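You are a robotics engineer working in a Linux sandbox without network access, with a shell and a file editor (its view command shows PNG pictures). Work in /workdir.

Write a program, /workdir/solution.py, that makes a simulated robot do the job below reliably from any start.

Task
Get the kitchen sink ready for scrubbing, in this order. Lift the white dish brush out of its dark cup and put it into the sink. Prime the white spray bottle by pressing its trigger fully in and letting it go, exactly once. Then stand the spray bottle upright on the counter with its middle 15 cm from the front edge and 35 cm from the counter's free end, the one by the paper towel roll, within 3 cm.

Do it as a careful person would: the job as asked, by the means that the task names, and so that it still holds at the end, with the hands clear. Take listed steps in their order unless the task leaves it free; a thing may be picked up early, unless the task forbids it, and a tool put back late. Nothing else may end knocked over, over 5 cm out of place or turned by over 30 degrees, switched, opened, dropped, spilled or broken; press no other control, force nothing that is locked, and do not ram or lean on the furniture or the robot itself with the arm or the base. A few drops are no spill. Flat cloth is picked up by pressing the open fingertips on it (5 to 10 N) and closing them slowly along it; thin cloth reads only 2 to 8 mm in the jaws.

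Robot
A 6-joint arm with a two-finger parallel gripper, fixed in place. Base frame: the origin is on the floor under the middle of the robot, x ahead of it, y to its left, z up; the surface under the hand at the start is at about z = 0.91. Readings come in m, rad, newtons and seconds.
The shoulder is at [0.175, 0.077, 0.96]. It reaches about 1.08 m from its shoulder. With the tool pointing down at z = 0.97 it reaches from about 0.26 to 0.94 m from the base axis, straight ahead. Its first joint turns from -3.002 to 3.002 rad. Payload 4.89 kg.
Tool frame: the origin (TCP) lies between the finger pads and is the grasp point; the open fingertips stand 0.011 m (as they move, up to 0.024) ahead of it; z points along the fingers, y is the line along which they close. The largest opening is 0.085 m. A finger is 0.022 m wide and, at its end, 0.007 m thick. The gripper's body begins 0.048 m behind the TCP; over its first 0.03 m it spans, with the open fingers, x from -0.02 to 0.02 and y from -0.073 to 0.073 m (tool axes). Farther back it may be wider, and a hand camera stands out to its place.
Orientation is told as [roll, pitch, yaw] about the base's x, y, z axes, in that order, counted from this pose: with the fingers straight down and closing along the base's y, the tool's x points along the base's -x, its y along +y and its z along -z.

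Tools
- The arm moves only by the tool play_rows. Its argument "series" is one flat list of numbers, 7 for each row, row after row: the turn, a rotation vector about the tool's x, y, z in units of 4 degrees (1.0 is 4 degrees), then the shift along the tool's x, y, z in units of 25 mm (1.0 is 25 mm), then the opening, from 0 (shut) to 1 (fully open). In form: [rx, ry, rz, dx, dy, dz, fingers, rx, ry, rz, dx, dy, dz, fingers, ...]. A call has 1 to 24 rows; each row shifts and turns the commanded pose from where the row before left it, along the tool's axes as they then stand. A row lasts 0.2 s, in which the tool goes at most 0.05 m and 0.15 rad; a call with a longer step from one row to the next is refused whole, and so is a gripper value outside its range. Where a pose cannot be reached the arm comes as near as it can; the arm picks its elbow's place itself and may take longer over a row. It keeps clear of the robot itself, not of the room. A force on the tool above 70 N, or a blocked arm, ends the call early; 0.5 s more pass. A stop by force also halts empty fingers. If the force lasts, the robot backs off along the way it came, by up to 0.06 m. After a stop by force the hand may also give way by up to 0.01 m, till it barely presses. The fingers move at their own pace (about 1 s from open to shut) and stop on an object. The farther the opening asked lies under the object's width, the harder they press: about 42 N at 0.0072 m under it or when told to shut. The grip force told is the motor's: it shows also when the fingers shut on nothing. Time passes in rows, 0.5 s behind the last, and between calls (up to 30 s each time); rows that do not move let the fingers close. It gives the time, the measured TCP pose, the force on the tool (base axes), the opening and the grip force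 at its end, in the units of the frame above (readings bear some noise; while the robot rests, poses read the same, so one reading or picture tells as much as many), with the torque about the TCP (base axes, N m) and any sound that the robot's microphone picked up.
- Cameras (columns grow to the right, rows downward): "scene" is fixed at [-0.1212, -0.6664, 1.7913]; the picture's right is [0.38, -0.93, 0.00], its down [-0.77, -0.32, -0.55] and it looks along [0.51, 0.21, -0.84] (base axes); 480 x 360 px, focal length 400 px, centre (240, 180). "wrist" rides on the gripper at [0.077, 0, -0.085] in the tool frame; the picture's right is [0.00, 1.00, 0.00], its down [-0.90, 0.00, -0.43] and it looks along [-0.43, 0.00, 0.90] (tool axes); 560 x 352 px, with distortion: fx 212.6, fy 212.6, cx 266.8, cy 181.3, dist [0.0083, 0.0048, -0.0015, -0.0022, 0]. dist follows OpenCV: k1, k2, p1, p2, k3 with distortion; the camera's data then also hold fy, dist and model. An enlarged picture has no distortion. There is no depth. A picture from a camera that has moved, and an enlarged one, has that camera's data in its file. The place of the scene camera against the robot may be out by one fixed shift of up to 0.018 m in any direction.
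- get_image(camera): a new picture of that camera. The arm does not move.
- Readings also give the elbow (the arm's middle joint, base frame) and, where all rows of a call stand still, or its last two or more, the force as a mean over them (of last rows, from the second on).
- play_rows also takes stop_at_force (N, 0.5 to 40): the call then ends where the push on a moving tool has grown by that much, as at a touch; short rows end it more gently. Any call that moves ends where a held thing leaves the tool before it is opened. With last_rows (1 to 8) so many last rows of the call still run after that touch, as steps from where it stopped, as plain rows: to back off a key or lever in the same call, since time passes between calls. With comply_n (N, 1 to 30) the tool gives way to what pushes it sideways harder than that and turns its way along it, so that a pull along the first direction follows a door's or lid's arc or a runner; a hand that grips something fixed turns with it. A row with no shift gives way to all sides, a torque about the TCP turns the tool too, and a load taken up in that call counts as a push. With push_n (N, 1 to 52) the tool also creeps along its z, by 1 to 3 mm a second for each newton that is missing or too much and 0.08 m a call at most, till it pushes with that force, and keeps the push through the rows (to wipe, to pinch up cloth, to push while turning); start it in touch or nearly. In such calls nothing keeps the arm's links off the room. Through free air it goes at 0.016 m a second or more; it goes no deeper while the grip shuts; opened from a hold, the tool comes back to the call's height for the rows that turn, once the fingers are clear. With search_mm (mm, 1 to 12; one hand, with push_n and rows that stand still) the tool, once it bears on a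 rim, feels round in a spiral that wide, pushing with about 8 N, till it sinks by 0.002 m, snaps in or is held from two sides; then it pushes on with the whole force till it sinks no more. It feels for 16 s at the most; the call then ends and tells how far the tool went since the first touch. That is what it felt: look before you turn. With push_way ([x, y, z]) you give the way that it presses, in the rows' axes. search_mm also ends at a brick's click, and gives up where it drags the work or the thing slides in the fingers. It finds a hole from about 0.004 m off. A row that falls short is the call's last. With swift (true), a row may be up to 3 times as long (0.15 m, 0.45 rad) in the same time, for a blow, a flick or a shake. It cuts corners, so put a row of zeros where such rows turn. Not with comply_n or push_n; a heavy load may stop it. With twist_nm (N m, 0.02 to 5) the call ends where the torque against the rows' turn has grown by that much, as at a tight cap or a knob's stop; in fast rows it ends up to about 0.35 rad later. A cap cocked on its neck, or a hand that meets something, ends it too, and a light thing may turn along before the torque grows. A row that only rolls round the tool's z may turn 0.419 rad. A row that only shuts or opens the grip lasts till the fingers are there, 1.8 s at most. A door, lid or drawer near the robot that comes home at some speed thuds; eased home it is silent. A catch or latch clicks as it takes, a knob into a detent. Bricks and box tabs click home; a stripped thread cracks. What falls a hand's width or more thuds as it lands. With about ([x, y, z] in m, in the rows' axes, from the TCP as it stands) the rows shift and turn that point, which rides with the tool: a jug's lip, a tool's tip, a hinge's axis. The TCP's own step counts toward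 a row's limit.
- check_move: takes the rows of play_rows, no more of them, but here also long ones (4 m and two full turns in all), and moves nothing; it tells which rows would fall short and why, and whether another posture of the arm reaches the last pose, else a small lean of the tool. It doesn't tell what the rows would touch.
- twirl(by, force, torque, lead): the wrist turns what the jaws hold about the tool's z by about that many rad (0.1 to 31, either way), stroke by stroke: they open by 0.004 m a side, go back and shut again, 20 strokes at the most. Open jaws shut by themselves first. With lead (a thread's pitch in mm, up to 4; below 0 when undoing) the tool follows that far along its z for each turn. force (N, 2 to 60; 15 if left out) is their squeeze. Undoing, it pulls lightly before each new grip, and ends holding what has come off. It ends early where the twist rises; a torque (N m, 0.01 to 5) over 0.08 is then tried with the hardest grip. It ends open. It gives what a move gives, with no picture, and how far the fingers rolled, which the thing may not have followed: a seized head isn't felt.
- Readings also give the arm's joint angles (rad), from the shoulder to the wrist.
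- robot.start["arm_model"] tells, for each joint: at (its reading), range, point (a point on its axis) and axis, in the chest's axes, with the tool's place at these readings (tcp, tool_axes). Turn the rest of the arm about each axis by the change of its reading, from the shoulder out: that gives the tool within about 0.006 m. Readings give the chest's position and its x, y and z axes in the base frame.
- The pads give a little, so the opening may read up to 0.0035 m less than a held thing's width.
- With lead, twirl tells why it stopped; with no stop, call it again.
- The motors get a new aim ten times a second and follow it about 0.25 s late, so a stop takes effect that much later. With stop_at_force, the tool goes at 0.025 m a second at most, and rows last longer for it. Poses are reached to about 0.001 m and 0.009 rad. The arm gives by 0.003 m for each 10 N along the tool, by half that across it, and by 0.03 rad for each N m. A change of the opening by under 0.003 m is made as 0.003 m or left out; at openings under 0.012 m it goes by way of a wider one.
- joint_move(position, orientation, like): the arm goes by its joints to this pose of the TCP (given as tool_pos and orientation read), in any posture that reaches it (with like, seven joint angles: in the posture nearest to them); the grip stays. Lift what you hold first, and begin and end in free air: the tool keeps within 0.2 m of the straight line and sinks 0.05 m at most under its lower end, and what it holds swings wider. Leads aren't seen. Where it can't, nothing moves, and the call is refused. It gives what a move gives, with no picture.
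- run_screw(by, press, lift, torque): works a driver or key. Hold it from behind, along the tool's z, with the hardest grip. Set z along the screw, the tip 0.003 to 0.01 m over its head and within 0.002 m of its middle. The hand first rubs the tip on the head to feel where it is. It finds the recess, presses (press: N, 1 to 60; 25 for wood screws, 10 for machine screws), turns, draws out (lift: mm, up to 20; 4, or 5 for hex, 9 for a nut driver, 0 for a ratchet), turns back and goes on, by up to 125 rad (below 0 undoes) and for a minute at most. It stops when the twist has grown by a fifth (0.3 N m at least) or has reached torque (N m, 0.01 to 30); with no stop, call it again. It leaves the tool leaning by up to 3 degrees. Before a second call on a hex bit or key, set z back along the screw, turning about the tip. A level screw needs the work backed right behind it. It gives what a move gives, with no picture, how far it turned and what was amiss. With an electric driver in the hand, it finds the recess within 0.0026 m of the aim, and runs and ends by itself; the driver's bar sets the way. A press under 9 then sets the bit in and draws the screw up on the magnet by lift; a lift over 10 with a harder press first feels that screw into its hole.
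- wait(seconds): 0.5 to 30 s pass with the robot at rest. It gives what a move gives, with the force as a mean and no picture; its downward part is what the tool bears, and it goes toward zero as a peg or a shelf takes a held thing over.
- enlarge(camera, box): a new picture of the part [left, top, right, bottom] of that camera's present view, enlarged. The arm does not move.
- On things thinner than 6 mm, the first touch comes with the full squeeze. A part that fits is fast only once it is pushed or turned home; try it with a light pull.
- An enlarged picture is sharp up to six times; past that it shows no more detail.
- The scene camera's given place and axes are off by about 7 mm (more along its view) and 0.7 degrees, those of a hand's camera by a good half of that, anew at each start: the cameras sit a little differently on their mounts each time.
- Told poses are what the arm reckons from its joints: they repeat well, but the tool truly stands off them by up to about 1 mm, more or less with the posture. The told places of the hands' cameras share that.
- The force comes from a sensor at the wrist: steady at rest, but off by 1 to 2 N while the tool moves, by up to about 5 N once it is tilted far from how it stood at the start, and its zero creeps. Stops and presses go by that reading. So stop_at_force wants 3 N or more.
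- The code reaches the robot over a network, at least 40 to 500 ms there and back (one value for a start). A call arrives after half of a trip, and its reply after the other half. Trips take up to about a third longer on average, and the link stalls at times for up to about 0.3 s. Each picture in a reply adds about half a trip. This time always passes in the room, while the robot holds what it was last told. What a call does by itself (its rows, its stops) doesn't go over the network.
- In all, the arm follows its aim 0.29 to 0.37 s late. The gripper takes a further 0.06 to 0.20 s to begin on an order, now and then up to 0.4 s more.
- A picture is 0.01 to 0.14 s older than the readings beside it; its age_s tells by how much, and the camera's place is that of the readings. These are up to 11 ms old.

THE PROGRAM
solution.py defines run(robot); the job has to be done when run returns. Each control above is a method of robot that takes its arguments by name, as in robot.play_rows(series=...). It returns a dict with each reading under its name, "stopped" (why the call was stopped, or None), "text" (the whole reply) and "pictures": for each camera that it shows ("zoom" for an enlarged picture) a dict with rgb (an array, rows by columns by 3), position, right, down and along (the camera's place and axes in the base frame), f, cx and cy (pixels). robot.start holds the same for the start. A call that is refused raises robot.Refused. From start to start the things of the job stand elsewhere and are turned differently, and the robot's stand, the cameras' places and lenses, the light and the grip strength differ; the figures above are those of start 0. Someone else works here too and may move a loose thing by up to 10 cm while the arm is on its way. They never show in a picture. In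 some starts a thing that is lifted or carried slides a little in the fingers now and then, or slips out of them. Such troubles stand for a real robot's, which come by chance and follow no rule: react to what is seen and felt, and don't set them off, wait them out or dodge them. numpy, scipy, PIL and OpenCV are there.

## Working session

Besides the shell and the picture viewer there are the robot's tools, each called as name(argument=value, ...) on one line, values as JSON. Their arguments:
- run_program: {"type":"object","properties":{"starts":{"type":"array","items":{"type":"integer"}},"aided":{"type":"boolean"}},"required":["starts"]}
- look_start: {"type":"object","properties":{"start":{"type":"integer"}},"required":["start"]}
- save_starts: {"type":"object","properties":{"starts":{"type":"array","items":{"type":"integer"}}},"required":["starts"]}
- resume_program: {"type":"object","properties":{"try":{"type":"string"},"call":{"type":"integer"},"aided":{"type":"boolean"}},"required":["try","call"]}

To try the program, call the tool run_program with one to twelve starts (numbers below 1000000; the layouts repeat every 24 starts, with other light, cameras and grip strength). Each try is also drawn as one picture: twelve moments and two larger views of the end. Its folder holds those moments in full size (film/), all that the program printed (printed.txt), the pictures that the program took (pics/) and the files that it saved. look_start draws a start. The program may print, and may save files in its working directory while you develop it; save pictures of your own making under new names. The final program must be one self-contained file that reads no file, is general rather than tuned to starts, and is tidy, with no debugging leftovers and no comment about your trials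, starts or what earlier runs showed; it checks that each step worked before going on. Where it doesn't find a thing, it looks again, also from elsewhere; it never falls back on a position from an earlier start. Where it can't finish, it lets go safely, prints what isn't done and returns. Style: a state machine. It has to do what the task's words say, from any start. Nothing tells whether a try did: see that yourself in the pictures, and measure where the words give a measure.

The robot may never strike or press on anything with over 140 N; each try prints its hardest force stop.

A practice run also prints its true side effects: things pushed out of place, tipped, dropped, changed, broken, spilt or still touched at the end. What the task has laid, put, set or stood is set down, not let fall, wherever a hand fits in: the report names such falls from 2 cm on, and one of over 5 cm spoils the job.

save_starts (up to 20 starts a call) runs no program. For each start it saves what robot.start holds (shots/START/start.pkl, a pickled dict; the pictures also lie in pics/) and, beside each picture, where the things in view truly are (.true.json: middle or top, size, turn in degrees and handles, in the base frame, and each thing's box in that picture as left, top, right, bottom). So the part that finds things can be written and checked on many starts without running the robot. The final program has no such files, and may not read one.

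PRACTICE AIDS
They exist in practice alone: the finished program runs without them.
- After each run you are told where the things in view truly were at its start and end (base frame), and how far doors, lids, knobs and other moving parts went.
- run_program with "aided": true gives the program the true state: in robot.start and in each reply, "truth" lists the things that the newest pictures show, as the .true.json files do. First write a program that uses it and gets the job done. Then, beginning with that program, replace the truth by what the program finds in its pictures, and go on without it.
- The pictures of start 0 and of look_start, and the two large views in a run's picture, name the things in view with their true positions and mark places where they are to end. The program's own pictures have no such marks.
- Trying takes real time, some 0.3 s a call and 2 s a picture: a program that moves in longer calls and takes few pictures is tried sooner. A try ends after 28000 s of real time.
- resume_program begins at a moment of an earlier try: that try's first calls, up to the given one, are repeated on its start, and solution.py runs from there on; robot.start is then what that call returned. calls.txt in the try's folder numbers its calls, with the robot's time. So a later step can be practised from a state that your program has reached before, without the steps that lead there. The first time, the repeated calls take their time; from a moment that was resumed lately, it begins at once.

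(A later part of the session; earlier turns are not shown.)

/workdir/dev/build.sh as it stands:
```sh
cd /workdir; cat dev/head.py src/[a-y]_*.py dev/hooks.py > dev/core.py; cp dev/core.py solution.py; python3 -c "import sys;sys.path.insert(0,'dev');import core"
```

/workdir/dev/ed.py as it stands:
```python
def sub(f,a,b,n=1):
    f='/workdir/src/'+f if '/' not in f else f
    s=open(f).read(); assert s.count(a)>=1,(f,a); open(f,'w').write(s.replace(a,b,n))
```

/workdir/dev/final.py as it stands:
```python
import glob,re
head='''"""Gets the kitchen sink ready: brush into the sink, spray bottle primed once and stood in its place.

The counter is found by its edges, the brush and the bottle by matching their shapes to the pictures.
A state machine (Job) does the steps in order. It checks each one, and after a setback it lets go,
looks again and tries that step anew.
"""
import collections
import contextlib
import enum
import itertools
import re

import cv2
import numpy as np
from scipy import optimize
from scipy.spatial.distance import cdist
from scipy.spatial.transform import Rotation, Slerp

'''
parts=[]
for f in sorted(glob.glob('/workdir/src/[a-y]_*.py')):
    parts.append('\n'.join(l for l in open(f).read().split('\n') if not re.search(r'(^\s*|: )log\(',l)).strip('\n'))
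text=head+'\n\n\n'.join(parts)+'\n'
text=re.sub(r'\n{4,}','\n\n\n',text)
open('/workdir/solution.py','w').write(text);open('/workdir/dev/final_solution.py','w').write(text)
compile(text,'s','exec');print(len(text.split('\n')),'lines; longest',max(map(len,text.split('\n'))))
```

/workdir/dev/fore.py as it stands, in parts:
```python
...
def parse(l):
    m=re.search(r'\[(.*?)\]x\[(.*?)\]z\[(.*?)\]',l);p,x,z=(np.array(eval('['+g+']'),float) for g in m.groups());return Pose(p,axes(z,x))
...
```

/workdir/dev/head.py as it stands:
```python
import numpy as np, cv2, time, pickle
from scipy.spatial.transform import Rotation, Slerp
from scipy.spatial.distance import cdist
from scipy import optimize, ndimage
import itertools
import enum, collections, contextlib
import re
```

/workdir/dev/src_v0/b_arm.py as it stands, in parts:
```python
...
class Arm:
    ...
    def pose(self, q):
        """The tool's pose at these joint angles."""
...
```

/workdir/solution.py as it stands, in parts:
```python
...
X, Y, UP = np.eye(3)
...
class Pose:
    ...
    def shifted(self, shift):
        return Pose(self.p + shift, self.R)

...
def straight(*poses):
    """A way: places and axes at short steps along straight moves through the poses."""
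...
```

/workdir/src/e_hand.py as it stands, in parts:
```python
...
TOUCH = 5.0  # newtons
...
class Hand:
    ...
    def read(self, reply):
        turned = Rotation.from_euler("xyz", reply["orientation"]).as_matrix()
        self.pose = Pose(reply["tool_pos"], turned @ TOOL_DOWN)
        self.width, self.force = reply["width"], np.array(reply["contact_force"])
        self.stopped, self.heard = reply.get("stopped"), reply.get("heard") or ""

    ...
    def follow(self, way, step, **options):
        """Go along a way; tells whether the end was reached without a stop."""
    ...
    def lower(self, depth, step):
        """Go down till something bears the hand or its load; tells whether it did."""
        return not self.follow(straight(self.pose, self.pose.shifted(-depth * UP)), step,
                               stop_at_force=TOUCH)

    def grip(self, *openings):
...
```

```bash
cd /workdir && python3 - <<'E'
import sys; sys.path.insert(0,'dev')
from ed import sub
sub('e_hand.py','''        return not self.follow(straight(self.pose, self.pose.shifted(-depth * UP)), step,
                               stop_at_force=TOUCH)
''','''        if self.follow(straight(self.pose, self.pose.shifted(-depth * UP)), step, stop_at_force=TOUCH):
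            return False
        if "blocked" in self.stopped:
            print(f"While going down: {self.stopped}")
        return True
''')
E
python3 dev/final.py && python3 - <<'E'
import ast,re,collections
src=open('/workdir/solution.py').read();t=ast.parse(src)
names=collections.Counter(re.findall(r'[A-Za-z_]\w*',src))
defs=[n.name for n in ast.walk(t) if isinstance(n,(ast.FunctionDef,ast.ClassDef))]
defs+=[x.id for n in ast.walk(t) if isinstance(n,ast.Assign) for g in n.targets for x in ast.walk(g) if isinstance(x,ast.Name)]
defs+=[a.asname or a.name for n in ast.walk(t) if isinstance(n,(ast.Import,ast.ImportFrom)) for a in n.names]
print('once:',sorted({d for d in defs if names[d]==1}))
print([l for l in src.split('\n') if re.search(r'open\(|pickle|truth|log\(|/workdir',l)])
print([l.strip() for l in src.split('\n') if '#' in l and re.search(r'start|trial|run |try|tried',l.split('#',1)[1])])
E
sed -n '/^class View/,/^# -----.*\(thing\|brush\|bottle\)/p' solution.py
```

```text
1396 lines; longest 110
once: ['__matmul__', 'check_bottle', 'check_brush', 'find_brush', 'give_up', 'lay_brush', 'prime', 'recover', 'run', 'stand_bottle', 'survey', 'take_bottle', 'take_brush']
['        self.light = np.log(rgb.mean(2))', '    tint = np.log(rgb[..., ::2] / rgb[..., 1:2])', '        dark = np.clip((np.log(70) - light[1:4].mean(0)) / 0.6, 0, 1)']
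['# ---------------------------------------------------------------- geometry', '# ---- letting go and starting over']
class View(Camera):
    """A picture, with its colour masks and the part of it that the robot leaves open."""

    def __init__(self, picture, robot_balls):
        super().__init__(picture)
        rgb = cv2.GaussianBlur(picture["rgb"].astype(np.float32), (0, 0), 0.8) + 4
        self.light = np.log(rgb.mean(2))
        hidden = np.zeros(self.light.shape, np.uint8)
        for ball in robot_balls:
            outline = self.outline(ball[:3], ball[3] + 0.003)
            if outline is not None:
                cv2.fillConvexPoly(hidden, cv2.convexHull(outline.astype(np.int32)), 1)
        self.open = 1 - hidden
        red, blue = tints(rgb)
        soft_red, soft_blue = tints(cv2.GaussianBlur(rgb, (0, 0), 0.9))
        self.masks = {
            "orange": (red > 0.58) & (blue < -0.33) & (rgb[..., 0] > 45),
            "purple": ((soft_red > 0.03) & (soft_blue > 0.11) & (soft_red < soft_blue + 0.2)
                       & (rgb[..., 2] > 16)),
            "green": (red < -0.48) & (blue < -0.5) & (rgb[..., 1] > 35),
            "black": (rgb.mean(2) < 26) & (hidden == 0)}

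    def sample(self, points):
        """Log brightness at a grid of points in space, and whether each is in sight."""
        pixels = self.project(points).astype(np.float32)
        light = cv2.remap(self.light, pixels, None, cv2.INTER_LINEAR, borderMode=cv2.BORDER_REPLICATE)
        return light, cv2.remap(self.open, pixels, None, cv2.INTER_NEAREST) > 0

    def blobs(self, colour, count=4):
        """The largest patches of a colour, as rays through their middles."""
        joined = cv2.morphologyEx(self.masks[colour].astype(np.uint8), cv2.MORPH_CLOSE, np.ones((3, 3)))
        _, _, stats, middles = cv2.connectedComponentsWithStats(joined)
        areas = stats[1:, cv2.CC_STAT_AREA]
        return [self.ray(middles[i + 1]) for i in np.argsort(-areas)[:count] if areas[i] >= 10]


def tints(rgb):
    """Log red and log blue against green, less the cast of the picture's pale parts."""
    tint = np.log(rgb[..., ::2] / rgb[..., 1:2])
    pale = (rgb[..., 1] >= np.percentile(rgb[..., 1], 70)) & (np.abs(tint).max(2) < 0.3)
    cast = np.median(tint[pale], axis=0) if pale.any() else 0.0
    return np.moveaxis(tint - cast, 2, 0)


def ring(count):
    return heading(np.arange(count) * 2 * np.pi / count)


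def crossing(view_a, ray_a, view_b, ray_b):
    """The point where two rays come nearest, and how far they miss each other."""
    reach = np.linalg.lstsq(np.c_[ray_a, -ray_b], view_b.pose.p - view_a.pose.p, rcond=None)[0]
    a, b = view_a.pose.p + reach[0] * ray_a, view_b.pose.p + reach[1] * ray_b
    return (a + b) / 2, np.linalg.norm(a - b) if reach.min() > 0.03 else np.inf


def improve(score, pose, steps, tries=300):
    """Shift and turn a pose to raise its score; steps are x, y, z and turns about them, 0 to hold."""
    steps = np.asarray(steps, float)
    free = np.flatnonzero(steps)

    def moved(x):
        change = np.zeros(6)
        change[free] = x * steps[free]
        return Pose(pose.p + change[:3], Rotation.from_rotvec(change[3:]).as_matrix() @ pose.R)

    simplex = np.vstack([np.zeros(len(free)), np.eye(len(free))])
    found = optimize.minimize(lambda x: -score(moved(x)), simplex[0], method="Nelder-Mead",
                              options=dict(initial_simplex=simplex, maxfev=tries, xatol=0.02, fatol=2e-3))
    return moved(found.x), -found.fun


# ---------------------------------------------------------------- finding the counter

def edge(a, b, bright_side):
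    """Points along a line on the counter, each with the direction to its brighter side."""
    count = int(np.linalg.norm(np.subtract(b, a)) / 0.01)
    return np.c_[np.linspace(a, b, count), np.zeros(count), np.tile([*bright_side, 0], (count, 1))]


EDGES = {
    "front": edge((0, -0.01), (0, -0.75), (1, 0)),
    "end": edge((0.01, 0), (0.40, 0), (0, -1)),
    "rim": np.vstack([
        edge((RIM[0, 0] + 0.03, RIM[1, 1]), (RIM[1, 0] - 0.03, RIM[1, 1]), (0, 1)),
        edge((RIM[0, 0] + 0.03, RIM[0, 1]), (RIM[1, 0] - 0.03, RIM[0, 1]), (0, -1)),
        edge((RIM[0, 0], RIM[0, 1] + 0.03), (RIM[0, 0], RIM[1, 1] - 0.03), (-1, 0))])}
ALL_EDGES = np.vstack(list(EDGES.values()))


def edge_contrast(view, kitchen, edges, spread):
    """For each edge point, from -1 to 1: is the counter's side the brighter? 0 where unseen."""
    sides = np.stack([edges[:, :3] + spread * edges[:, 3:], edges[:, :3] - spread * edges[:, 3:]])
    light, seen = view.sample(kitchen.world(sides))
    return np.tanh((light[0] - light[1]) / 0.3) * seen.all(0)


def refine_kitchen(views, kitchen):
    middle = Pose([0.15, -0.4, 0], np.eye(3))
    pose = kitchen @ middle
    for spreads in ((0.008, 0.016, 0.024), (0.003, 0.006, 0.009), (0.002, 0.004)):
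        def score(trial):
            return sum(edge_contrast(view, trial @ middle.inverse(), ALL_EDGES, spread).mean()
                       for view in views for spread in spreads)
        pose, _ = improve(score, pose, np.array([1, 1, 0, 0, 0, 2.5]) * spreads[0])
    return pose @ middle.inverse()


def edges_seen(views, kitchen):
    """For each edge, the length of it that the best of the views confirms."""
    return {name: max((edge_contrast(view, kitchen, edges, 0.007) > 0.4).sum() for view in views) * 0.01
            for name, edges in EDGES.items()}


def find_kitchen(views):
    """Search every place and turn of the counter's edges and the sink's rim, seen from above."""
    cell, span, half = 0.01, 190, 70
    ticks = np.arange(-span, span + 1) * cell
    plane = np.dstack([*np.meshgrid(ticks, ticks), np.full((len(ticks),) * 2, COUNTER_HEIGHT)])
    slopes = np.zeros((*plane.shape[:2], 2), np.float32)
    for view in views:
        light, seen = view.sample(plane)
        slope = np.dstack([cv2.Sobel(light, cv2.CV_32F, *d, scale=0.25) for d in ((1, 0), (0, 1))])
        slope /= np.hypot(np.linalg.norm(slope, axis=2, keepdims=True), 0.3)
        slopes += slope * cv2.erode(seen.astype(np.uint8), np.ones((3, 3)))[..., None]
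    slopes = cv2.GaussianBlur(slopes, (0, 0), 0.8)
    middle = np.array([0.2, -0.5, 0])
    spots = plane[half:-half, half:-half]
    found = []
    for angle in np.radians(np.arange(0, 360, 2)):
        R = turn(UP, angle)
        template = np.zeros((2 * half + 1, 2 * half + 1, 2), np.float32)
        cells = np.rint((ALL_EDGES[:, :3] - middle) @ R.T / cell).astype(int) + half
        np.add.at(template, (cells[:, 1], cells[:, 0]), (ALL_EDGES[:, 3:] @ R.T)[:, :2])
        match = cv2.matchTemplate(slopes, template, cv2.TM_CCORR)
        match[spots @ R[:, 0] < middle[0] + 0.15] = -1  # the robot stands in front of the counter
        best = np.unravel_index(match.argmax(), match.shape)
        found.append((match[best], Pose(spots[best] - R @ middle, R)))
    return refine_kitchen(views, max(found, key=lambda f: f[0])[1])


# ---------------------------------------------------------------- the hand camera's true place

def pad_edges(side):
    """The edges of an open finger's pad that the hand camera sees, in the tool frame."""
    inner, outer, half, tip, root = side * MAX_WIDTH / 2, side * 0.049, 0.011, 0.0105, -0.0265
    lines = [((half, inner, root), (half, inner, tip), side * Y + X),  # round its lit flank
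             ((half, outer, root), (half, outer, -0.005), -side * Y),
             ((half, inner, root), (half, outer, root), UP),
             ((half, inner, tip), (-half, inner, tip), UP),            # round its dark face
             ((-half, inner, tip), (-half, inner, root), -X)]
    return np.vstack([np.c_[np.linspace(a, b, 10)[1:-1], np.tile(bright, (8, 1))] for a, b, bright in lines])


def mount_error(view, tool):
    """How far the hand camera sits from its told place, in the tool frame; the fingers must be open."""
    edges = np.vstack([pad_edges(-1), pad_edges(1)])
    grid = np.array(list(itertools.product(np.arange(-8, 9), repeat=3)))
    error = np.zeros(3)
    for step, spread in ((0.002, 0.0018), (0.0003, 0.001)):
        errors = error + step * grid
        light = [view.sample(tool.world(edges[:, :3] + offset * edges[:, 3:] - errors[:, None]))[0]
                 for offset in (spread, -spread)]
        contrast = np.tanh((light[0] - light[1]) / 0.8).mean(1)
        error = errors[contrast.argmax()]
    return error if contrast.max() > 0.5 else np.zeros(3)


# ---------------------------------------------------------------- finding the things
```

run_program(starts=[300,301,302,303,304,305,306,307,308,309,310,311])

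```text
start 300: the program ran to its end; ended at 138 s after 76 calls; force stops 0; side effects: none; picture: runs/043_start300/film.png
truly, at the start (base frame, m): dish brush middle [0.359, -0.648, 1.044], turned -146.0 degrees; kitchen sink middle [0.096, -0.866, 0.826], turned -45.0 degrees; spray bottle trigger middle [0.402, -0.447, 1.135], turned to -0.0 degrees (shut 0.0, open 20.0); spray bottle middle [0.428, -0.421, 1.045], turned 45.0 degrees; kitchen counter top [0.361, -0.417, 0.91], turned -45.0 degrees; paper towel roll middle [0.594, -0.493, 1.058], turned -45.0 degrees; paprika jar middle [0.696, -0.525, 1.25], turned -97.0 degrees; cumin jar middle [0.649, -0.572, 1.25], turned -133.0 degrees
truly, at the end (base frame, m): dish brush middle [0.051, -0.81, 0.771], turned 122.0 degrees; kitchen sink middle [0.096, -0.866, 0.826], turned -45.0 degrees; spray bottle trigger middle [0.236, -0.541, 1.135], turned to -0.0 degrees (shut 0.0, open 20.0); spray bottle middle [0.262, -0.516, 1.045], turned 44.0 degrees; kitchen counter top [0.361, -0.417, 0.91], turned -45.0 degrees
truly, parts that move: spray bottle trigger turns from 0 (shut) to 20 (open) degrees: -0 at the start, -0 to 20 on the way, -0 at the end; faucet spout turns from -35 (shut) to 35 (open) degrees: 0 at the start, 0 to 0 on the way, 0 at the end; faucet lever turns from 0 (shut) to 30 (open) degrees: -0 at the start, -0 to -0 on the way, -0 at the end; top counter drawer slides from 0 (shut) to 359 (open) mm: 0 at the start, 0 to 0 on the way, 0 at the end
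The trigger went fully in; clicks heard: 1.
The brush lies in the sink and the spray bottle stands in its place.

start 301: the program ran to its end; ended at 166 s after 75 calls; force stops 0; side effects: none; picture: runs/043_start301/film.png
truly, at the start (base frame, m): dish brush middle [0.324, -0.613, 1.044], turned -146.0 degrees; kitchen sink middle [0.06, -0.831, 0.826], turned -45.0 degrees; spray bottle trigger middle [0.325, -0.395, 1.135], turned to -0.0 degrees (shut 0.0, open 20.0); spray bottle middle [0.351, -0.369, 1.045], turned 45.0 degrees; kitchen counter top [0.325, -0.382, 0.91], turned -45.0 degrees; cumin jar middle [0.613, -0.537, 1.25], turned -133.0 degrees; paper towel roll middle [0.559, -0.457, 1.058], turned -45.0 degrees; oregano jar middle [0.567, -0.583, 1.25], turned -166.0 degrees; paprika jar middle [0.66, -0.49, 1.25], turned -97.0 degrees; turmeric jar middle [0.52, -0.63, 1.25], turned -156.0 degrees; cinnamon jar middle [0.474, -0.677, 1.25], turned -145.0 degrees; dish soap bottle middle [0.473, -0.572, 1.035], turned -75.0 degrees; paper towel stand middle [0.556, -0.456, 1.075], turned 155.0 degrees; thyme jar middle [0.427, -0.723, 1.25], turned -103.0 degrees; chili jar middle [0.38, -0.77, 1.25], turned -148.0 degrees; brush cup middle [0.363, -0.635, 0.96], turned -45.0 degrees
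truly, at the end (base frame, m): dish brush middle [0.019, -0.767, 0.771], turned 121.0 degrees; kitchen sink middle [0.06, -0.831, 0.826], turned -45.0 degrees; spray bottle trigger middle [0.206, -0.496, 1.135], turned to -0.0 degrees (shut 0.0, open 20.0); spray bottle middle [0.232, -0.471, 1.045], turned 45.0 degrees; kitchen counter top [0.325, -0.382, 0.91], turned -45.0 degrees; cinnamon jar middle [0.474, -0.677, 1.25], turned -145.0 degrees; turmeric jar middle [0.52, -0.63, 1.25], turned -156.0 degrees; paper towel roll middle [0.559, -0.457, 1.058], turned -45.0 degrees
truly, parts that move: spray bottle trigger turns from 0 (shut) to 20 (open) degrees: -0 at the start, -0 to 20 on the way, -0 at the end; faucet spout turns from -35 (shut) to 35 (open) degrees: 0 at the start, 0 to 0 on the way, 0 at the end; faucet lever turns from 0 (shut) to 30 (open) degrees: -0 at the start, -0 to -0 on the way, -0 at the end; top counter drawer slides from 0 (shut) to 359 (open) mm: 0 at the start, 0 to 0 on the way, 0 at the end
The trigger went fully in; clicks heard: 1.
The brush lies in the sink and the spray bottle stands in its place.

start 302: the program ran to its end; ended at 213 s after 129 calls; force stops 0; side effects: none; picture: runs/043_start302/film.png
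truly, at the start (base frame, m): dish brush middle [0.359, -0.648, 1.044], turned -146.0 degrees; kitchen sink middle [0.096, -0.866, 0.826], turned -45.0 degrees; spray bottle trigger middle [0.366, -0.402, 1.135], turned to -0.0 degrees (shut 0.0, open 20.0); spray bottle middle [0.392, -0.376, 1.045], turned 45.0 degrees; kitchen counter top [0.361, -0.417, 0.91], turned -45.0 degrees; brush cup middle [0.399, -0.671, 0.96], turned -45.0 degrees
truly, at the end (base frame, m): dish brush middle [0.057, -0.804, 0.771], turned 121.0 degrees; kitchen sink middle [0.096, -0.866, 0.826], turned -45.0 degrees; spray bottle trigger middle [0.241, -0.538, 1.135], turned to -0.0 degrees (shut 0.0, open 20.0); spray bottle middle [0.267, -0.512, 1.045], turned 45.0 degrees; kitchen counter top [0.361, -0.417, 0.91], turned -45.0 degrees; paper towel roll middle [0.594, -0.493, 1.058], turned -45.0 degrees; dish soap bottle middle [0.508, -0.607, 1.035], turned -75.0 degrees
truly, parts that move: spray bottle trigger turns from 0 (shut) to 20 (open) degrees: -0 at the start, -0 to 20 on the way, -0 at the end; faucet spout turns from -35 (shut) to 35 (open) degrees: 0 at the start, 0 to 0 on the way, 0 at the end; faucet lever turns from 0 (shut) to 30 (open) degrees: -0 at the start, -0 to -0 on the way, -0 at the end
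The trigger went fully in; clicks heard: 1.
While standing the spray bottle in its place: stopped in row 4: the force on the tool changed by as much as was asked; the commanded pose now lies on the row's line, as far along as the tool got
While standing the spray bottle in its place: stopped in row 7: the force on the tool changed by as much as was asked; the commanded pose now lies on the row's line, as far along as the tool got
The brush lies in the sink and the spray bottle stands in its place.

start 303: the program ran to its end; ended at 157 s after 76 calls; force stops 0; side effects: none; picture: runs/043_start303/film.png
truly, at the start (base frame, m): dish brush middle [0.43, -0.577, 1.044], turned -146.0 degrees; kitchen sink middle [0.166, -0.795, 0.826], turned -45.0 degrees; spray bottle trigger middle [0.464, -0.356, 1.135], turned to -0.0 degrees (shut 0.0, open 20.0); spray bottle middle [0.49, -0.33, 1.045], turned 45.0 degrees; kitchen counter top [0.431, -0.346, 0.91], turned -45.0 degrees; paper towel roll middle [0.665, -0.422, 1.058], turned -45.0 degrees; cumin jar middle [0.72, -0.501, 1.25], turned -133.0 degrees; oregano jar middle [0.673, -0.548, 1.25], turned -166.0 degrees; paprika jar middle [0.766, -0.455, 1.25], turned -97.0 degrees; turmeric jar middle [0.626, -0.595, 1.25], turned -156.0 degrees; dish soap bottle middle [0.579, -0.536, 1.035], turned -75.0 degrees; paper towel stand middle [0.662, -0.421, 1.075], turned 155.0 degrees
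truly, at the end (base frame, m): dish brush middle [0.239, -0.711, 0.771], turned -109.0 degrees; kitchen sink middle [0.166, -0.795, 0.826], turned -45.0 degrees; spray bottle trigger middle [0.312, -0.463, 1.135], turned to -0.0 degrees (shut 0.0, open 20.0); spray bottle middle [0.338, -0.438, 1.045], turned 44.0 degrees; kitchen counter top [0.431, -0.346, 0.91], turned -45.0 degrees
truly, parts that move: spray bottle trigger turns from 0 (shut) to 20 (open) degrees: -0 at the start, -0 to 20 on the way, -0 at the end; faucet spout turns from -35 (shut) to 35 (open) degrees: 0 at the start, 0 to 0 on the way, 0 at the end; faucet lever turns from 0 (shut) to 30 (open) degrees: -0 at the start, -0 to -0 on the way, -0 at the end; top counter drawer slides from 0 (shut) to 359 (open) mm: 0 at the start, 0 to 0 on the way, 0 at the end
The trigger went fully in; clicks heard: 1.
The brush lies in the sink and the spray bottle stands in its place.

start 304: the program ran to its end; ended at 147 s after 77 calls; force stops 0; side effects: none; picture: runs/043_start304/film.png
truly, at the start (base frame, m): dish brush middle [0.394, -0.613, 1.044], turned -146.0 degrees; kitchen sink middle [0.131, -0.831, 0.826], turned -45.0 degrees; spray bottle trigger middle [0.38, -0.342, 1.135], turned to -0.0 degrees (shut 0.0, open 20.0); spray bottle middle [0.406, -0.316, 1.045], turned 45.0 degrees; kitchen counter top [0.396, -0.382, 0.91], turned -45.0 degrees; faucet spout middle [0.215, -0.911, 1.049], turned to 0.0 degrees (shut -35.0, open 35.0)
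truly, at the end (base frame, m): dish brush middle [0.226, -0.728, 0.771], turned -120.0 degrees; kitchen sink middle [0.131, -0.831, 0.826], turned -45.0 degrees; spray bottle trigger middle [0.277, -0.508, 1.135], turned to -0.0 degrees (shut 0.0, open 20.0); spray bottle middle [0.302, -0.482, 1.045], turned 47.0 degrees; kitchen counter top [0.396, -0.382, 0.91], turned -45.0 degrees
truly, parts that move: spray bottle trigger turns from 0 (shut) to 20 (open) degrees: -0 at the start, -0 to 20 on the way, -0 at the end; faucet spout turns from -35 (shut) to 35 (open) degrees: 0 at the start, 0 to 0 on the way, 0 at the end; faucet lever turns from 0 (shut) to 30 (open) degrees: -0 at the start, -0 to -0 on the way, -0 at the end
The trigger went fully in; clicks heard: 1.
The brush lies in the sink and the spray bottle stands in its place.

start 305: the program ran to its end; ended at 227 s after 129 calls; force stops 0; side effects: none; picture: runs/043_start305/film.png
truly, at the start (base frame, m): dish brush middle [0.394, -0.613, 1.044], turned -146.0 degrees; kitchen sink middle [0.131, -0.831, 0.826], turned -45.0 degrees; spray bottle trigger middle [0.351, -0.346, 1.135], turned to -0.0 degrees (shut 0.0, open 20.0); spray bottle middle [0.377, -0.321, 1.045], turned 45.0 degrees; kitchen counter top [0.396, -0.382, 0.91], turned -45.0 degrees
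truly, at the end (base frame, m): dish brush middle [0.232, -0.729, 0.771], turned -120.0 degrees; kitchen sink middle [0.131, -0.831, 0.826], turned -45.0 degrees; spray bottle trigger middle [0.279, -0.506, 1.135], turned to -0.0 degrees (shut 0.0, open 20.0); spray bottle middle [0.305, -0.48, 1.045], turned 45.0 degrees; kitchen counter top [0.396, -0.382, 0.91], turned -45.0 degrees; cinnamon jar middle [0.544, -0.677, 1.25], turned -145.0 degrees; turmeric jar middle [0.591, -0.63, 1.25], turned -156.0 degrees; paper towel roll middle [0.629, -0.457, 1.058], turned -45.0 degrees; thyme jar middle [0.498, -0.723, 1.25], turned -103.0 degrees; dish soap bottle middle [0.543, -0.572, 1.035], turned -75.0 degrees; oregano jar middle [0.638, -0.583, 1.25], turned -166.0 degrees
truly, parts that move: spray bottle trigger turns from 0 (shut) to 20 (open) degrees: -0 at the start, -0 to 20 on the way, -0 at the end; faucet spout turns from -35 (shut) to 35 (open) degrees: 0 at the start, 0 to 0 on the way, 0 at the end; faucet lever turns from 0 (shut) to 30 (open) degrees: -0 at the start, -0 to -0 on the way, -0 at the end
The trigger went fully in; clicks heard: 1.
While standing the spray bottle in its place: stopped in row 4: the force on the tool changed by as much as was asked; the commanded pose now lies on the row's line, as far along as the tool got
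While standing the spray bottle in its place: stopped in row 2: the force on the tool changed by as much as was asked; the commanded pose now lies on the row's line, as far along as the tool got
The brush lies in the sink and the spray bottle stands in its place.

start 306: the program ran to its end; ended at 146 s after 77 calls; force stops 0; side effects: none; picture: runs/043_start306/film.png
truly, at the start (base frame, m): dish brush middle [0.43, -0.577, 1.044], turned -146.0 degrees; kitchen sink middle [0.166, -0.795, 0.826], turned -45.0 degrees; spray bottle trigger middle [0.45, -0.381, 1.135], turned to -0.0 degrees (shut 0.0, open 20.0); spray bottle middle [0.476, -0.355, 1.045], turned 45.0 degrees; kitchen counter top [0.431, -0.346, 0.91], turned -45.0 degrees; paper towel roll middle [0.665, -0.422, 1.058], turned -45.0 degrees; oregano jar middle [0.673, -0.548, 1.25], turned -166.0 degrees; turmeric jar middle [0.626, -0.595, 1.25], turned -156.0 degrees; dish soap bottle middle [0.579, -0.536, 1.035], turned -75.0 degrees; cumin jar middle [0.72, -0.501, 1.25], turned -133.0 degrees; cinnamon jar middle [0.58, -0.641, 1.25], turned -145.0 degrees; paprika jar middle [0.766, -0.455, 1.25], turned -97.0 degrees; thyme jar middle [0.533, -0.688, 1.25], turned -103.0 degrees; paper towel stand middle [0.662, -0.421, 1.075], turned 155.0 degrees; brush cup middle [0.469, -0.6, 0.96], turned -45.0 degrees; chili jar middle [0.486, -0.735, 1.25], turned -148.0 degrees
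truly, at the end (base frame, m): dish brush middle [0.263, -0.694, 0.771], turned -119.0 degrees; kitchen sink middle [0.166, -0.795, 0.826], turned -45.0 degrees; spray bottle trigger middle [0.315, -0.473, 1.135], turned to -0.0 degrees (shut 0.0, open 20.0); spray bottle middle [0.341, -0.447, 1.045], turned 46.0 degrees; kitchen counter top [0.431, -0.346, 0.91], turned -45.0 degrees; cinnamon jar middle [0.58, -0.641, 1.25], turned -145.0 degrees; turmeric jar middle [0.626, -0.595, 1.25], turned -156.0 degrees; dish soap bottle middle [0.579, -0.536, 1.035], turned -75.0 degrees; paper towel roll middle [0.665, -0.422, 1.058], turned -45.0 degrees
truly, parts that move: spray bottle trigger turns from 0 (shut) to 20 (open) degrees: -0 at the start, -0 to 20 on the way, -0 at the end; faucet spout turns from -35 (shut) to 35 (open) degrees: 0 at the start, 0 to 0 on the way, 0 at the end; faucet lever turns from 0 (shut) to 30 (open) degrees: -0 at the start, -0 to -0 on the way, -0 at the end
The trigger went fully in; clicks heard: 1.
The brush lies in the sink and the spray bottle stands in its place.

start 307: the program ran to its end; ended at 154 s after 77 calls; force stops 0; side effects: none; picture: runs/043_start307/film.png
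truly, at the start (base frame, m): dish brush middle [0.712, -0.155, 1.044], turned -101.0 degrees; kitchen sink middle [0.68, -0.495, 0.826], turned 0.0 degrees; spray bottle trigger middle [0.558, -0.009, 1.135], turned to -0.0 degrees (shut 0.0, open 20.0); spray bottle middle [0.558, 0.027, 1.045], turned 90.0 degrees; kitchen counter top [0.55, 0.01, 0.91], turned 0.0 degrees
truly, at the end (base frame, m): dish brush middle [0.672, -0.355, 0.771], turned -74.0 degrees; kitchen sink middle [0.68, -0.495, 0.826], turned 0.0 degrees; spray bottle trigger middle [0.55, -0.164, 1.135], turned to -0.0 degrees (shut 0.0, open 20.0); spray bottle middle [0.55, -0.128, 1.045], turned 90.0 degrees; kitchen counter top [0.55, 0.01, 0.91], turned 0.0 degrees
truly, parts that move: spray bottle trigger turns from 0 (shut) to 20 (open) degrees: -0 at the start, -0 to 20 on the way, -0 at the end; faucet spout turns from -35 (shut) to 35 (open) degrees: 0 at the start, 0 to 0 on the way, 0 at the end; faucet lever turns from 0 (shut) to 30 (open) degrees: -0 at the start, -0 to -0 on the way, -0 at the end; top counter drawer slides from 0 (shut) to 359 (open) mm: 0 at the start, 0 to 0 on the way, 0 at the end; left sink door turns from 0 (shut) to 90 (open) degrees: 0 at the start, 0 to 0 on the way, 0 at the end
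The trigger went fully in; clicks heard: 1.
The brush lies in the sink and the spray bottle stands in its place.

start 308: the program ran to its end; ended at 180 s after 101 calls; force stops 0; side effects: none; picture: runs/043_start308/film.png
truly, at the start (base frame, m): dish brush middle [0.359, -0.648, 1.044], turned -146.0 degrees; kitchen sink middle [0.096, -0.866, 0.826], turned -45.0 degrees; spray bottle trigger middle [0.419, -0.454, 1.135], turned to -0.0 degrees (shut 0.0, open 20.0); spray bottle middle [0.445, -0.428, 1.045], turned 45.0 degrees; kitchen counter top [0.361, -0.417, 0.91], turned -45.0 degrees; dish soap bottle middle [0.508, -0.607, 1.035], turned -75.0 degrees; brush cup middle [0.399, -0.671, 0.96], turned -45.0 degrees; cinnamon jar middle [0.509, -0.712, 1.25], turned -145.0 degrees; thyme jar middle [0.462, -0.759, 1.25], turned -103.0 degrees; turmeric jar middle [0.556, -0.665, 1.25], turned -156.0 degrees; paper towel roll middle [0.594, -0.493, 1.058], turned -45.0 degrees
truly, at the end (base frame, m): dish brush middle [0.05, -0.803, 0.771], turned 121.0 degrees; kitchen sink middle [0.096, -0.866, 0.826], turned -45.0 degrees; spray bottle trigger middle [0.245, -0.536, 1.135], turned to -0.0 degrees (shut 0.0, open 20.0); spray bottle middle [0.27, -0.509, 1.045], turned 47.0 degrees; kitchen counter top [0.361, -0.417, 0.91], turned -45.0 degrees; turmeric jar middle [0.556, -0.665, 1.25], turned -156.0 degrees; cinnamon jar middle [0.509, -0.712, 1.25], turned -145.0 degrees; paper towel roll middle [0.594, -0.493, 1.058], turned -45.0 degrees; oregano jar middle [0.602, -0.619, 1.25], turned -166.0 degrees; thyme jar middle [0.462, -0.759, 1.25], turned -103.0 degrees; dish soap bottle middle [0.508,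 -0.607, 1.035], turned -75.0 degrees; cumin jar middle [0.649, -0.572, 1.25], turned -133.0 degrees
truly, parts that move: spray bottle trigger turns from 0 (shut) to 20 (open) degrees: -0 at the start, -0 to 20 on the way, -0 at the end; faucet spout turns from -35 (shut) to 35 (open) degrees: 0 at the start, 0 to 0 on the way, 0 at the end; faucet lever turns from 0 (shut) to 30 (open) degrees: -0 at the start, -0 to -0 on the way, -0 at the end; top counter drawer slides from 0 (shut) to 359 (open) mm: 0 at the start, 0 to 0 on the way, 0 at the end; left sink door turns from 0 (shut) to 90 (open) degrees: 0 at the start, 0 to 0 on the way, 0 at the end
The trigger went fully in; clicks heard: 1.
While standing the spray bottle in its place: stopped in row 11: the force on the tool changed by as much as was asked; the commanded pose now lies on the row's line, as far along as the tool got
The brush lies in the sink and the spray bottle stands in its place.

start 309: the program ran to its end; ended at 158 s after 77 calls; force stops 0; side effects: none; picture: runs/043_start309/film.png
truly, at the start (base frame, m): dish brush middle [0.394, -0.542, 1.044], turned -146.0 degrees; kitchen sink middle [0.131, -0.76, 0.826], turned -45.0 degrees; spray bottle trigger middle [0.419, -0.31, 1.135], turned to -0.0 degrees (shut 0.0, open 20.0); spray bottle middle [0.445, -0.284, 1.045], turned 45.0 degrees; kitchen counter top [0.396, -0.311, 0.91], turned -45.0 degrees; thyme jar middle [0.498, -0.653, 1.25], turned -103.0 degrees; cinnamon jar middle [0.544, -0.606, 1.25], turned -145.0 degrees; chili jar middle [0.451, -0.699, 1.25], turned -148.0 degrees; dish soap bottle middle [0.543, -0.501, 1.035], turned -75.0 degrees; turmeric jar middle [0.591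, -0.559, 1.25], turned -156.0 degrees; brush cup middle [0.434, -0.565, 0.96], turned -45.0 degrees; ginger jar middle [0.404, -0.746, 1.25], turned -168.0 degrees; oregano jar middle [0.638, -0.513, 1.25], turned -166.0 degrees; paper towel roll middle [0.629, -0.386, 1.058], turned -45.0 degrees; nutmeg jar middle [0.358, -0.793, 1.25], turned -134.0 degrees; cumin jar middle [0.684, -0.466, 1.25], turned -133.0 degrees
truly, at the end (base frame, m): dish brush middle [0.226, -0.657, 0.771], turned -119.0 degrees; kitchen sink middle [0.131, -0.76, 0.826], turned -45.0 degrees; spray bottle trigger middle [0.273, -0.435, 1.135], turned to -0.0 degrees (shut 0.0, open 20.0); spray bottle middle [0.299, -0.41, 1.045], turned 44.0 degrees; kitchen counter top [0.396, -0.311, 0.91], turned -45.0 degrees
truly, parts that move: spray bottle trigger turns from 0 (shut) to 20 (open) degrees: -0 at the start, -0 to 20 on the way, -0 at the end; faucet spout turns from -35 (shut) to 35 (open) degrees: 0 at the start, 0 to 0 on the way, 0 at the end; faucet lever turns from 0 (shut) to 30 (open) degrees: -0 at the start, -0 to -0 on the way, -0 at the end; top counter drawer slides from 0 (shut) to 359 (open) mm: 0 at the start, 0 to 0 on the way, 0 at the end; left sink door turns from 0 (shut) to 90 (open) degrees: 0 at the start, 0 to 0 on the way, 0 at the end
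The trigger went fully in; clicks heard: 1.
The brush lies in the sink and the spray bottle stands in its place.

start 310: the program ran to its end; ended at 171 s after 77 calls; force stops 0; side effects: none; picture: runs/043_start310/film.png
truly, at the start (base frame, m): dish brush middle [0.394, -0.613, 1.044], turned -146.0 degrees; kitchen sink middle [0.131, -0.831, 0.826], turned -45.0 degrees; spray bottle trigger middle [0.4, -0.402, 1.135], turned to -0.0 degrees (shut 0.0, open 20.0); spray bottle middle [0.426, -0.376, 1.045], turned 45.0 degrees; kitchen counter top [0.396, -0.382, 0.91], turned -45.0 degrees; paper towel roll middle [0.629, -0.457, 1.058], turned -45.0 degrees; dish soap bottle middle [0.543, -0.572, 1.035], turned -75.0 degrees; turmeric jar middle [0.591, -0.63, 1.25], turned -156.0 degrees; oregano jar middle [0.638, -0.583, 1.25], turned -166.0 degrees; cinnamon jar middle [0.544, -0.677, 1.25], turned -145.0 degrees; cumin jar middle [0.684, -0.537, 1.25], turned -133.0 degrees; brush cup middle [0.434, -0.635, 0.96], turned -45.0 degrees; paper towel stand middle [0.627, -0.456, 1.075], turned 155.0 degrees
truly, at the end (base frame, m): dish brush middle [0.228, -0.72, 0.771], turned -120.0 degrees; kitchen sink middle [0.131, -0.831, 0.826], turned -45.0 degrees; spray bottle trigger middle [0.277, -0.496, 1.135], turned to -0.0 degrees (shut 0.0, open 20.0); spray bottle middle [0.301, -0.469, 1.045], turned 48.0 degrees; kitchen counter top [0.396, -0.382, 0.91], turned -45.0 degrees
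truly, parts that move: spray bottle trigger turns from 0 (shut) to 20 (open) degrees: -0 at the start, -0 to 20 on the way, -0 at the end; faucet spout turns from -35 (shut) to 35 (open) degrees: 0 at the start, 0 to 0 on the way, 0 at the end; top counter drawer slides from 0 (shut) to 359 (open) mm: 0 at the start, 0 to 0 on the way, 0 at the end; faucet lever turns from 0 (shut) to 30 (open) degrees: -0 at the start, -0 to -0 on the way, -0 at the end; middle counter drawer slides from 0 (shut) to 359 (open) mm: 0 at the start, 0 to 0 on the way, 0 at the end
The trigger went fully in; clicks heard: 1.
The brush lies in the sink and the spray bottle stands in its place.

start 311: the program ran to its end; ended at 140 s after 77 calls; force stops 0; side effects: none; picture: runs/043_start311/film.png
truly, at the start (base frame, m): dish brush middle [0.43, -0.577, 1.044], turned -146.0 degrees; kitchen sink middle [0.166, -0.795, 0.826], turned -45.0 degrees; spray bottle trigger middle [0.486, -0.392, 1.135], turned to -0.0 degrees (shut 0.0, open 20.0); spray bottle middle [0.512, -0.366, 1.045], turned 45.0 degrees; kitchen counter top [0.431, -0.346, 0.91], turned -45.0 degrees
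truly, at the end (base frame, m): dish brush middle [0.257, -0.687, 0.771], turned -120.0 degrees; kitchen sink middle [0.166, -0.795, 0.826], turned -45.0 degrees; spray bottle trigger middle [0.31, -0.466, 1.135], turned to -0.0 degrees (shut 0.0, open 20.0); spray bottle middle [0.336, -0.44, 1.045], turned 46.0 degrees; kitchen counter top [0.431, -0.346, 0.91], turned -45.0 degrees
truly, parts that move: spray bottle trigger turns from 0 (shut) to 20 (open) degrees: -0 at the start, -0 to 20 on the way, -0 at the end; faucet spout turns from -35 (shut) to 35 (open) degrees: 0 at the start, 0 to 0 on the way, 0 at the end; top counter drawer slides from 0 (shut) to 359 (open) mm: 0 at the start, 0 to 0 on the way, 0 at the end; faucet lever turns from 0 (shut) to 30 (open) degrees: -0 at the start, -0 to -0 on the way, -0 at the end; left sink door turns from 0 (shut) to 90 (open) degrees: 0 at the start, 0 to 0 on the way, 0 at the end; middle counter drawer slides from 0 (shut) to 359 (open) mm: 0 at the start, 0 to 0 on the way, 0 at the end
The trigger went fully in; clicks heard: 1.
The brush lies in the sink and the spray bottle stands in its place.
```

```bash
cd /workdir && cp solution.py dev/tidy_043.py && sh dev/build.sh && cat runs/043_start305/calls.txt | sed -n '62,95p' | tr '\n' ';'
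```

```text
62 115.8 s play_rows;63 116.0 s enlarge;64 117.6 s play_rows;65 120.5 s play_rows;66 122.2 s play_rows;67 123.6 s play_rows;68 125.1 s play_rows;69 126.4 s play_rows;70 129.2 s play_rows;71 129.3 s check_move;72 132.1 s play_rows;73 133.4 s play_rows;74 133.5 s get_image;75 133.8 s get_image;76 134.3 s check_move;77 137.3 s play_rows;78 137.4 s enlarge;79 140.8 s check_move;80 144.8 s play_rows;81 144.9 s enlarge;82 146.6 s check_move;83 151.4 s play_rows;84 152.9 s play_rows;85 153.3 s enlarge;86 156.1 s play_rows;87 156.2 s enlarge;88 159.0 s play_rows;89 159.1 s enlarge;90 160.5 s play_rows;91 163.8 s play_rows;92 165.7 s play_rows;93 166.9 s play_rows;94 168.4 s play_rows;95 169.8 s play_rows;
```

run_program(starts=[305])

```text
start 305: the program ran to its end; ended at 145 s after 77 calls; force stops 0; side effects: none; picture: runs/044_start305/film.png
truly, at the start (base frame, m): dish brush middle [0.394, -0.613, 1.044], turned -146.0 degrees; kitchen sink middle [0.131, -0.831, 0.826], turned -45.0 degrees; spray bottle trigger middle [0.351, -0.346, 1.135], turned to -0.0 degrees (shut 0.0, open 20.0); spray bottle middle [0.377, -0.321, 1.045], turned 45.0 degrees; kitchen counter top [0.396, -0.382, 0.91], turned -45.0 degrees
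truly, at the end (base frame, m): dish brush middle [0.231, -0.727, 0.771], turned -120.0 degrees; kitchen sink middle [0.131, -0.831, 0.826], turned -45.0 degrees; spray bottle trigger middle [0.278, -0.508, 1.135], turned to -0.0 degrees (shut 0.0, open 20.0); spray bottle middle [0.304, -0.482, 1.045], turned 45.0 degrees; kitchen counter top [0.396, -0.382, 0.91], turned -45.0 degrees; dish soap bottle middle [0.543, -0.572, 1.035], turned -75.0 degrees; paper towel roll middle [0.629, -0.457, 1.058], turned -45.0 degrees
truly, parts that move: spray bottle trigger turns from 0 (shut) to 20 (open) degrees: -0 at the start, -0 to 20 on the way, -0 at the end; faucet spout turns from -35 (shut) to 35 (open) degrees: 0 at the start, 0 to 0 on the way, 0 at the end; faucet lever turns from 0 (shut) to 30 (open) degrees: -0 at the start, -0 to -0 on the way, -0 at the end
The trigger went fully in; clicks heard: 1.
The brush lies in the sink and the spray bottle stands in its place.
```

View /workdir/runs/043_start305/film.png

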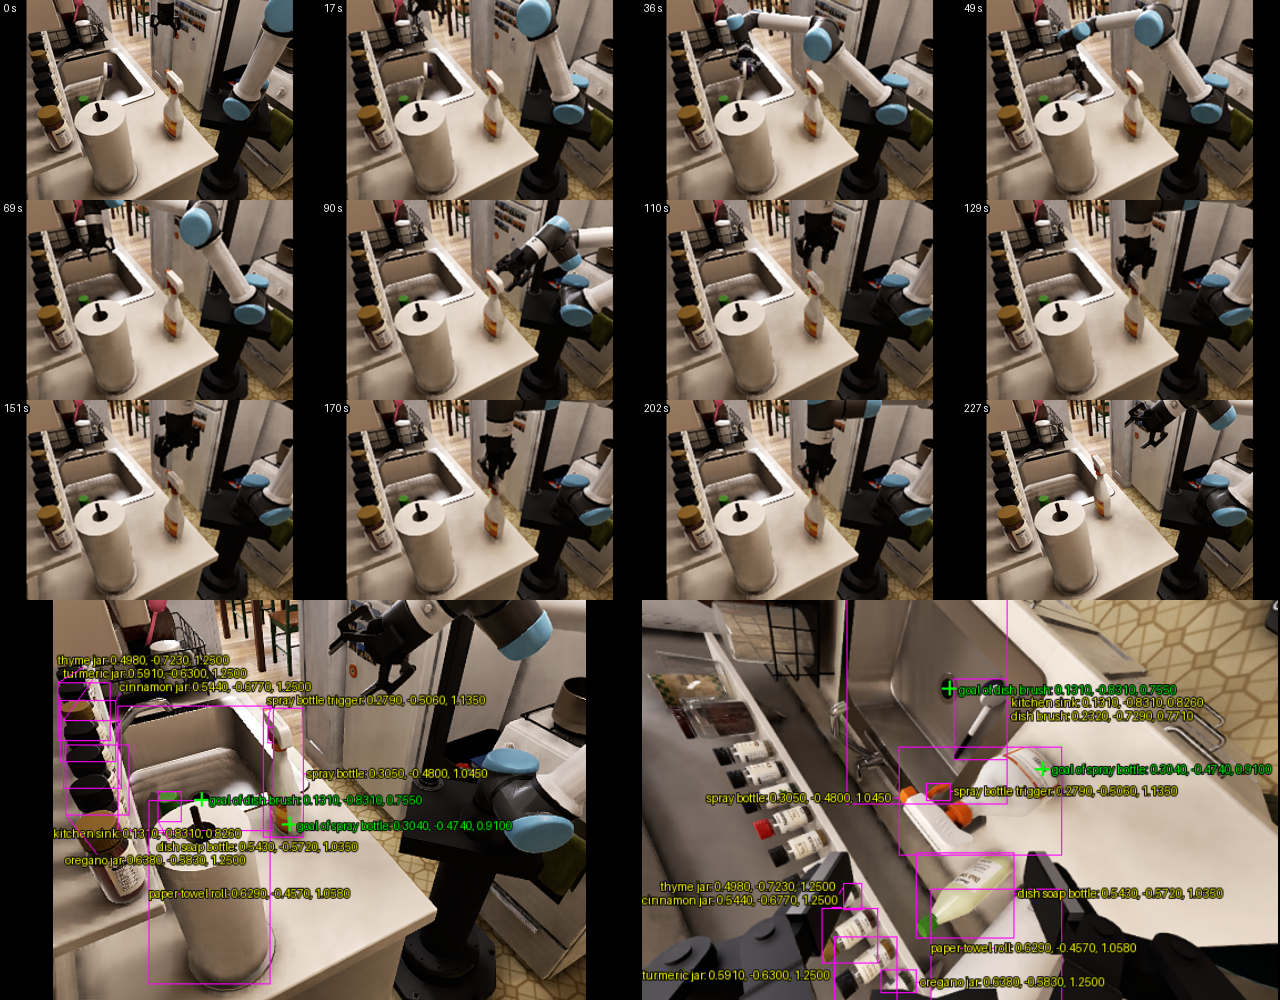

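```bash
cd /workdir && tail -3 solution.py | cut -c1-80 && ls dev/tidy_043.py && cmp dev/tidy_043.py runs/043_start305/solution.py && cat > solution.py <<'E'
import numpy as np
from scipy.spatial.transform import Rotation as Rot
def show(tag,r): print(tag,r['time'],r['tool_pos'],r['contact_force'],r['ft_torque'],r['width'],r.get('stopped'),[ (t['name'],t['centre']) for t in (r['truth']['things'] if isinstance(r.get('truth'),dict) else r.get('truth') or []) if t['name']=='spray bottle'])
def run(robot):
    r=robot.start;show('resumed',r)
    r=robot.wait(seconds=1);show('rest',r)
    for c in('scene','wrist'): show(c,robot.get_image(camera=c))
    R=Rot.from_euler('xyz',r['orientation']).as_matrix()@np.diag([-1.,1,-1])
    d=R.T@[0,0,-0.002]/0.025
    r=robot.play_rows(series=[0,0,0,*map(float,d),0]*16,stop_at_force=5);show('lowered',r)
    show('scene',robot.get_image(camera='scene'))
E
```

```text
        else: out.append(str(x))
    if tag=='kitchen' and _K[0]: out.append(f'goal err {np.round((_K[0].local(jo
    print(tag,*out,file=open('log.txt','a'))
dev/tidy_043.py
```

resume_program(try="043_start305", call=67, aided=true)

```text
start 305: the program crashed; ended at 125 s after 2 calls; force stops 0; side effects: spray cleaner is still touched; picture: runs/045_start305/film.png
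truly, at the start (base frame, m): dish brush middle [0.394, -0.613, 1.044], turned -146.0 degrees; kitchen sink middle [0.131, -0.831, 0.826], turned -45.0 degrees; spray bottle trigger middle [0.351, -0.346, 1.135], turned to -0.0 degrees (shut 0.0, open 20.0); spray bottle middle [0.377, -0.321, 1.045], turned 45.0 degrees; kitchen counter top [0.396, -0.382, 0.91], turned -45.0 degrees
truly, at the end (base frame, m): kitchen sink middle [0.131, -0.831, 0.826], turned -45.0 degrees; spray bottle trigger middle [0.352, -0.344, 1.135], turned to -0.0 degrees (shut 0.0, open 20.0); spray bottle middle [0.378, -0.318, 1.045], turned 45.0 degrees; kitchen counter top [0.396, -0.382, 0.91], turned -45.0 degrees; paper towel roll middle [0.629, -0.457, 1.058], turned -45.0 degrees; dish soap bottle middle [0.543, -0.572, 1.035], turned -75.0 degrees; paper towel stand middle [0.627, -0.456, 1.075], turned 155.0 degrees; oregano jar middle [0.638, -0.583, 1.25], turned -166.0 degrees; cumin jar middle [0.684, -0.537, 1.25], turned -133.0 degrees; turmeric jar middle [0.591, -0.63, 1.25], turned -156.0 degrees; paprika jar middle [0.731, -0.49, 1.25], turned -97.0 degrees; cinnamon jar middle [0.544, -0.677, 1.25], turned -145.0 degrees; brush cup middle [0.434, -0.635, 0.96], turned -45.0 degrees; thyme jar middle [0.498, -0.723, 1.25], turned -103.0 degrees
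truly, parts that move: spray bottle trigger turns from 0 (shut) to 20 (open) degrees: -0 at the start, -0 to 20 on the way, -0 at the end; faucet spout turns from -35 (shut) to 35 (open) degrees: 0 at the start, 0 to 0 on the way, 0 at the end; faucet lever turns from 0 (shut) to 30 (open) degrees: -0 at the start, -0 to -0 on the way, -0 at the end; top counter drawer slides from 0 (shut) to 359 (open) mm: 0 at the start, 0 to 0 on the way, 0 at the end; left sink door turns from 0 (shut) to 90 (open) degrees: 0 at the start, 0 to 0 on the way, 0 at the end; middle counter drawer slides from 0 (shut) to 359 (open) mm: 0 at the start, 0 to 0 on the way, 0 at the end
resumed 123.6 [0.3785, -0.3175, 1.182] [0.8, 0.3, 1.2] [-0.08, 0.01, 0.02] 0.024 stopped in row 4: the force on the tool changed by as much as was asked; the commanded pose now lies on the row's line, as far along as the tool got [('spray bottle', [0.378, -0.318, 1.045])]
rest 125.2 [0.379, -0.3172, 1.1819] [1.9, 0.9, 2.6] [0.06, -0.18, 0.07] 0.024 None [('spray bottle', [0.378, -0.318, 1.045])]
Traceback (most recent call last):
  File "solution.py", line 7, in run
    for c in('scene','wrist'): show(c,robot.get_image(camera=c))
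                               ~~~~^^^^^^^^^^^^^^^^^^^^^^^^^^^^^
  File "solution.py", line 3, in show
    def show(tag,r): print(tag,r['time'],r['tool_pos'],r['contact_force'],r['ft_torque'],r['width'],r.get('stopped'),[ (t['name'],t['centre']) for t in (r['truth']['things'] if isinstance(r.get('truth'),dict) else r.get('truth') or []) if t['name']=='spray bottle'])
                               ~^^^^^^^^
KeyError: 'time'
```

```bash
cd /workdir && python3 dev/final.py && cmp solution.py dev/tidy_043.py && echo same-as-043
```

```text
1396 lines; longest 110
same-as-043
```

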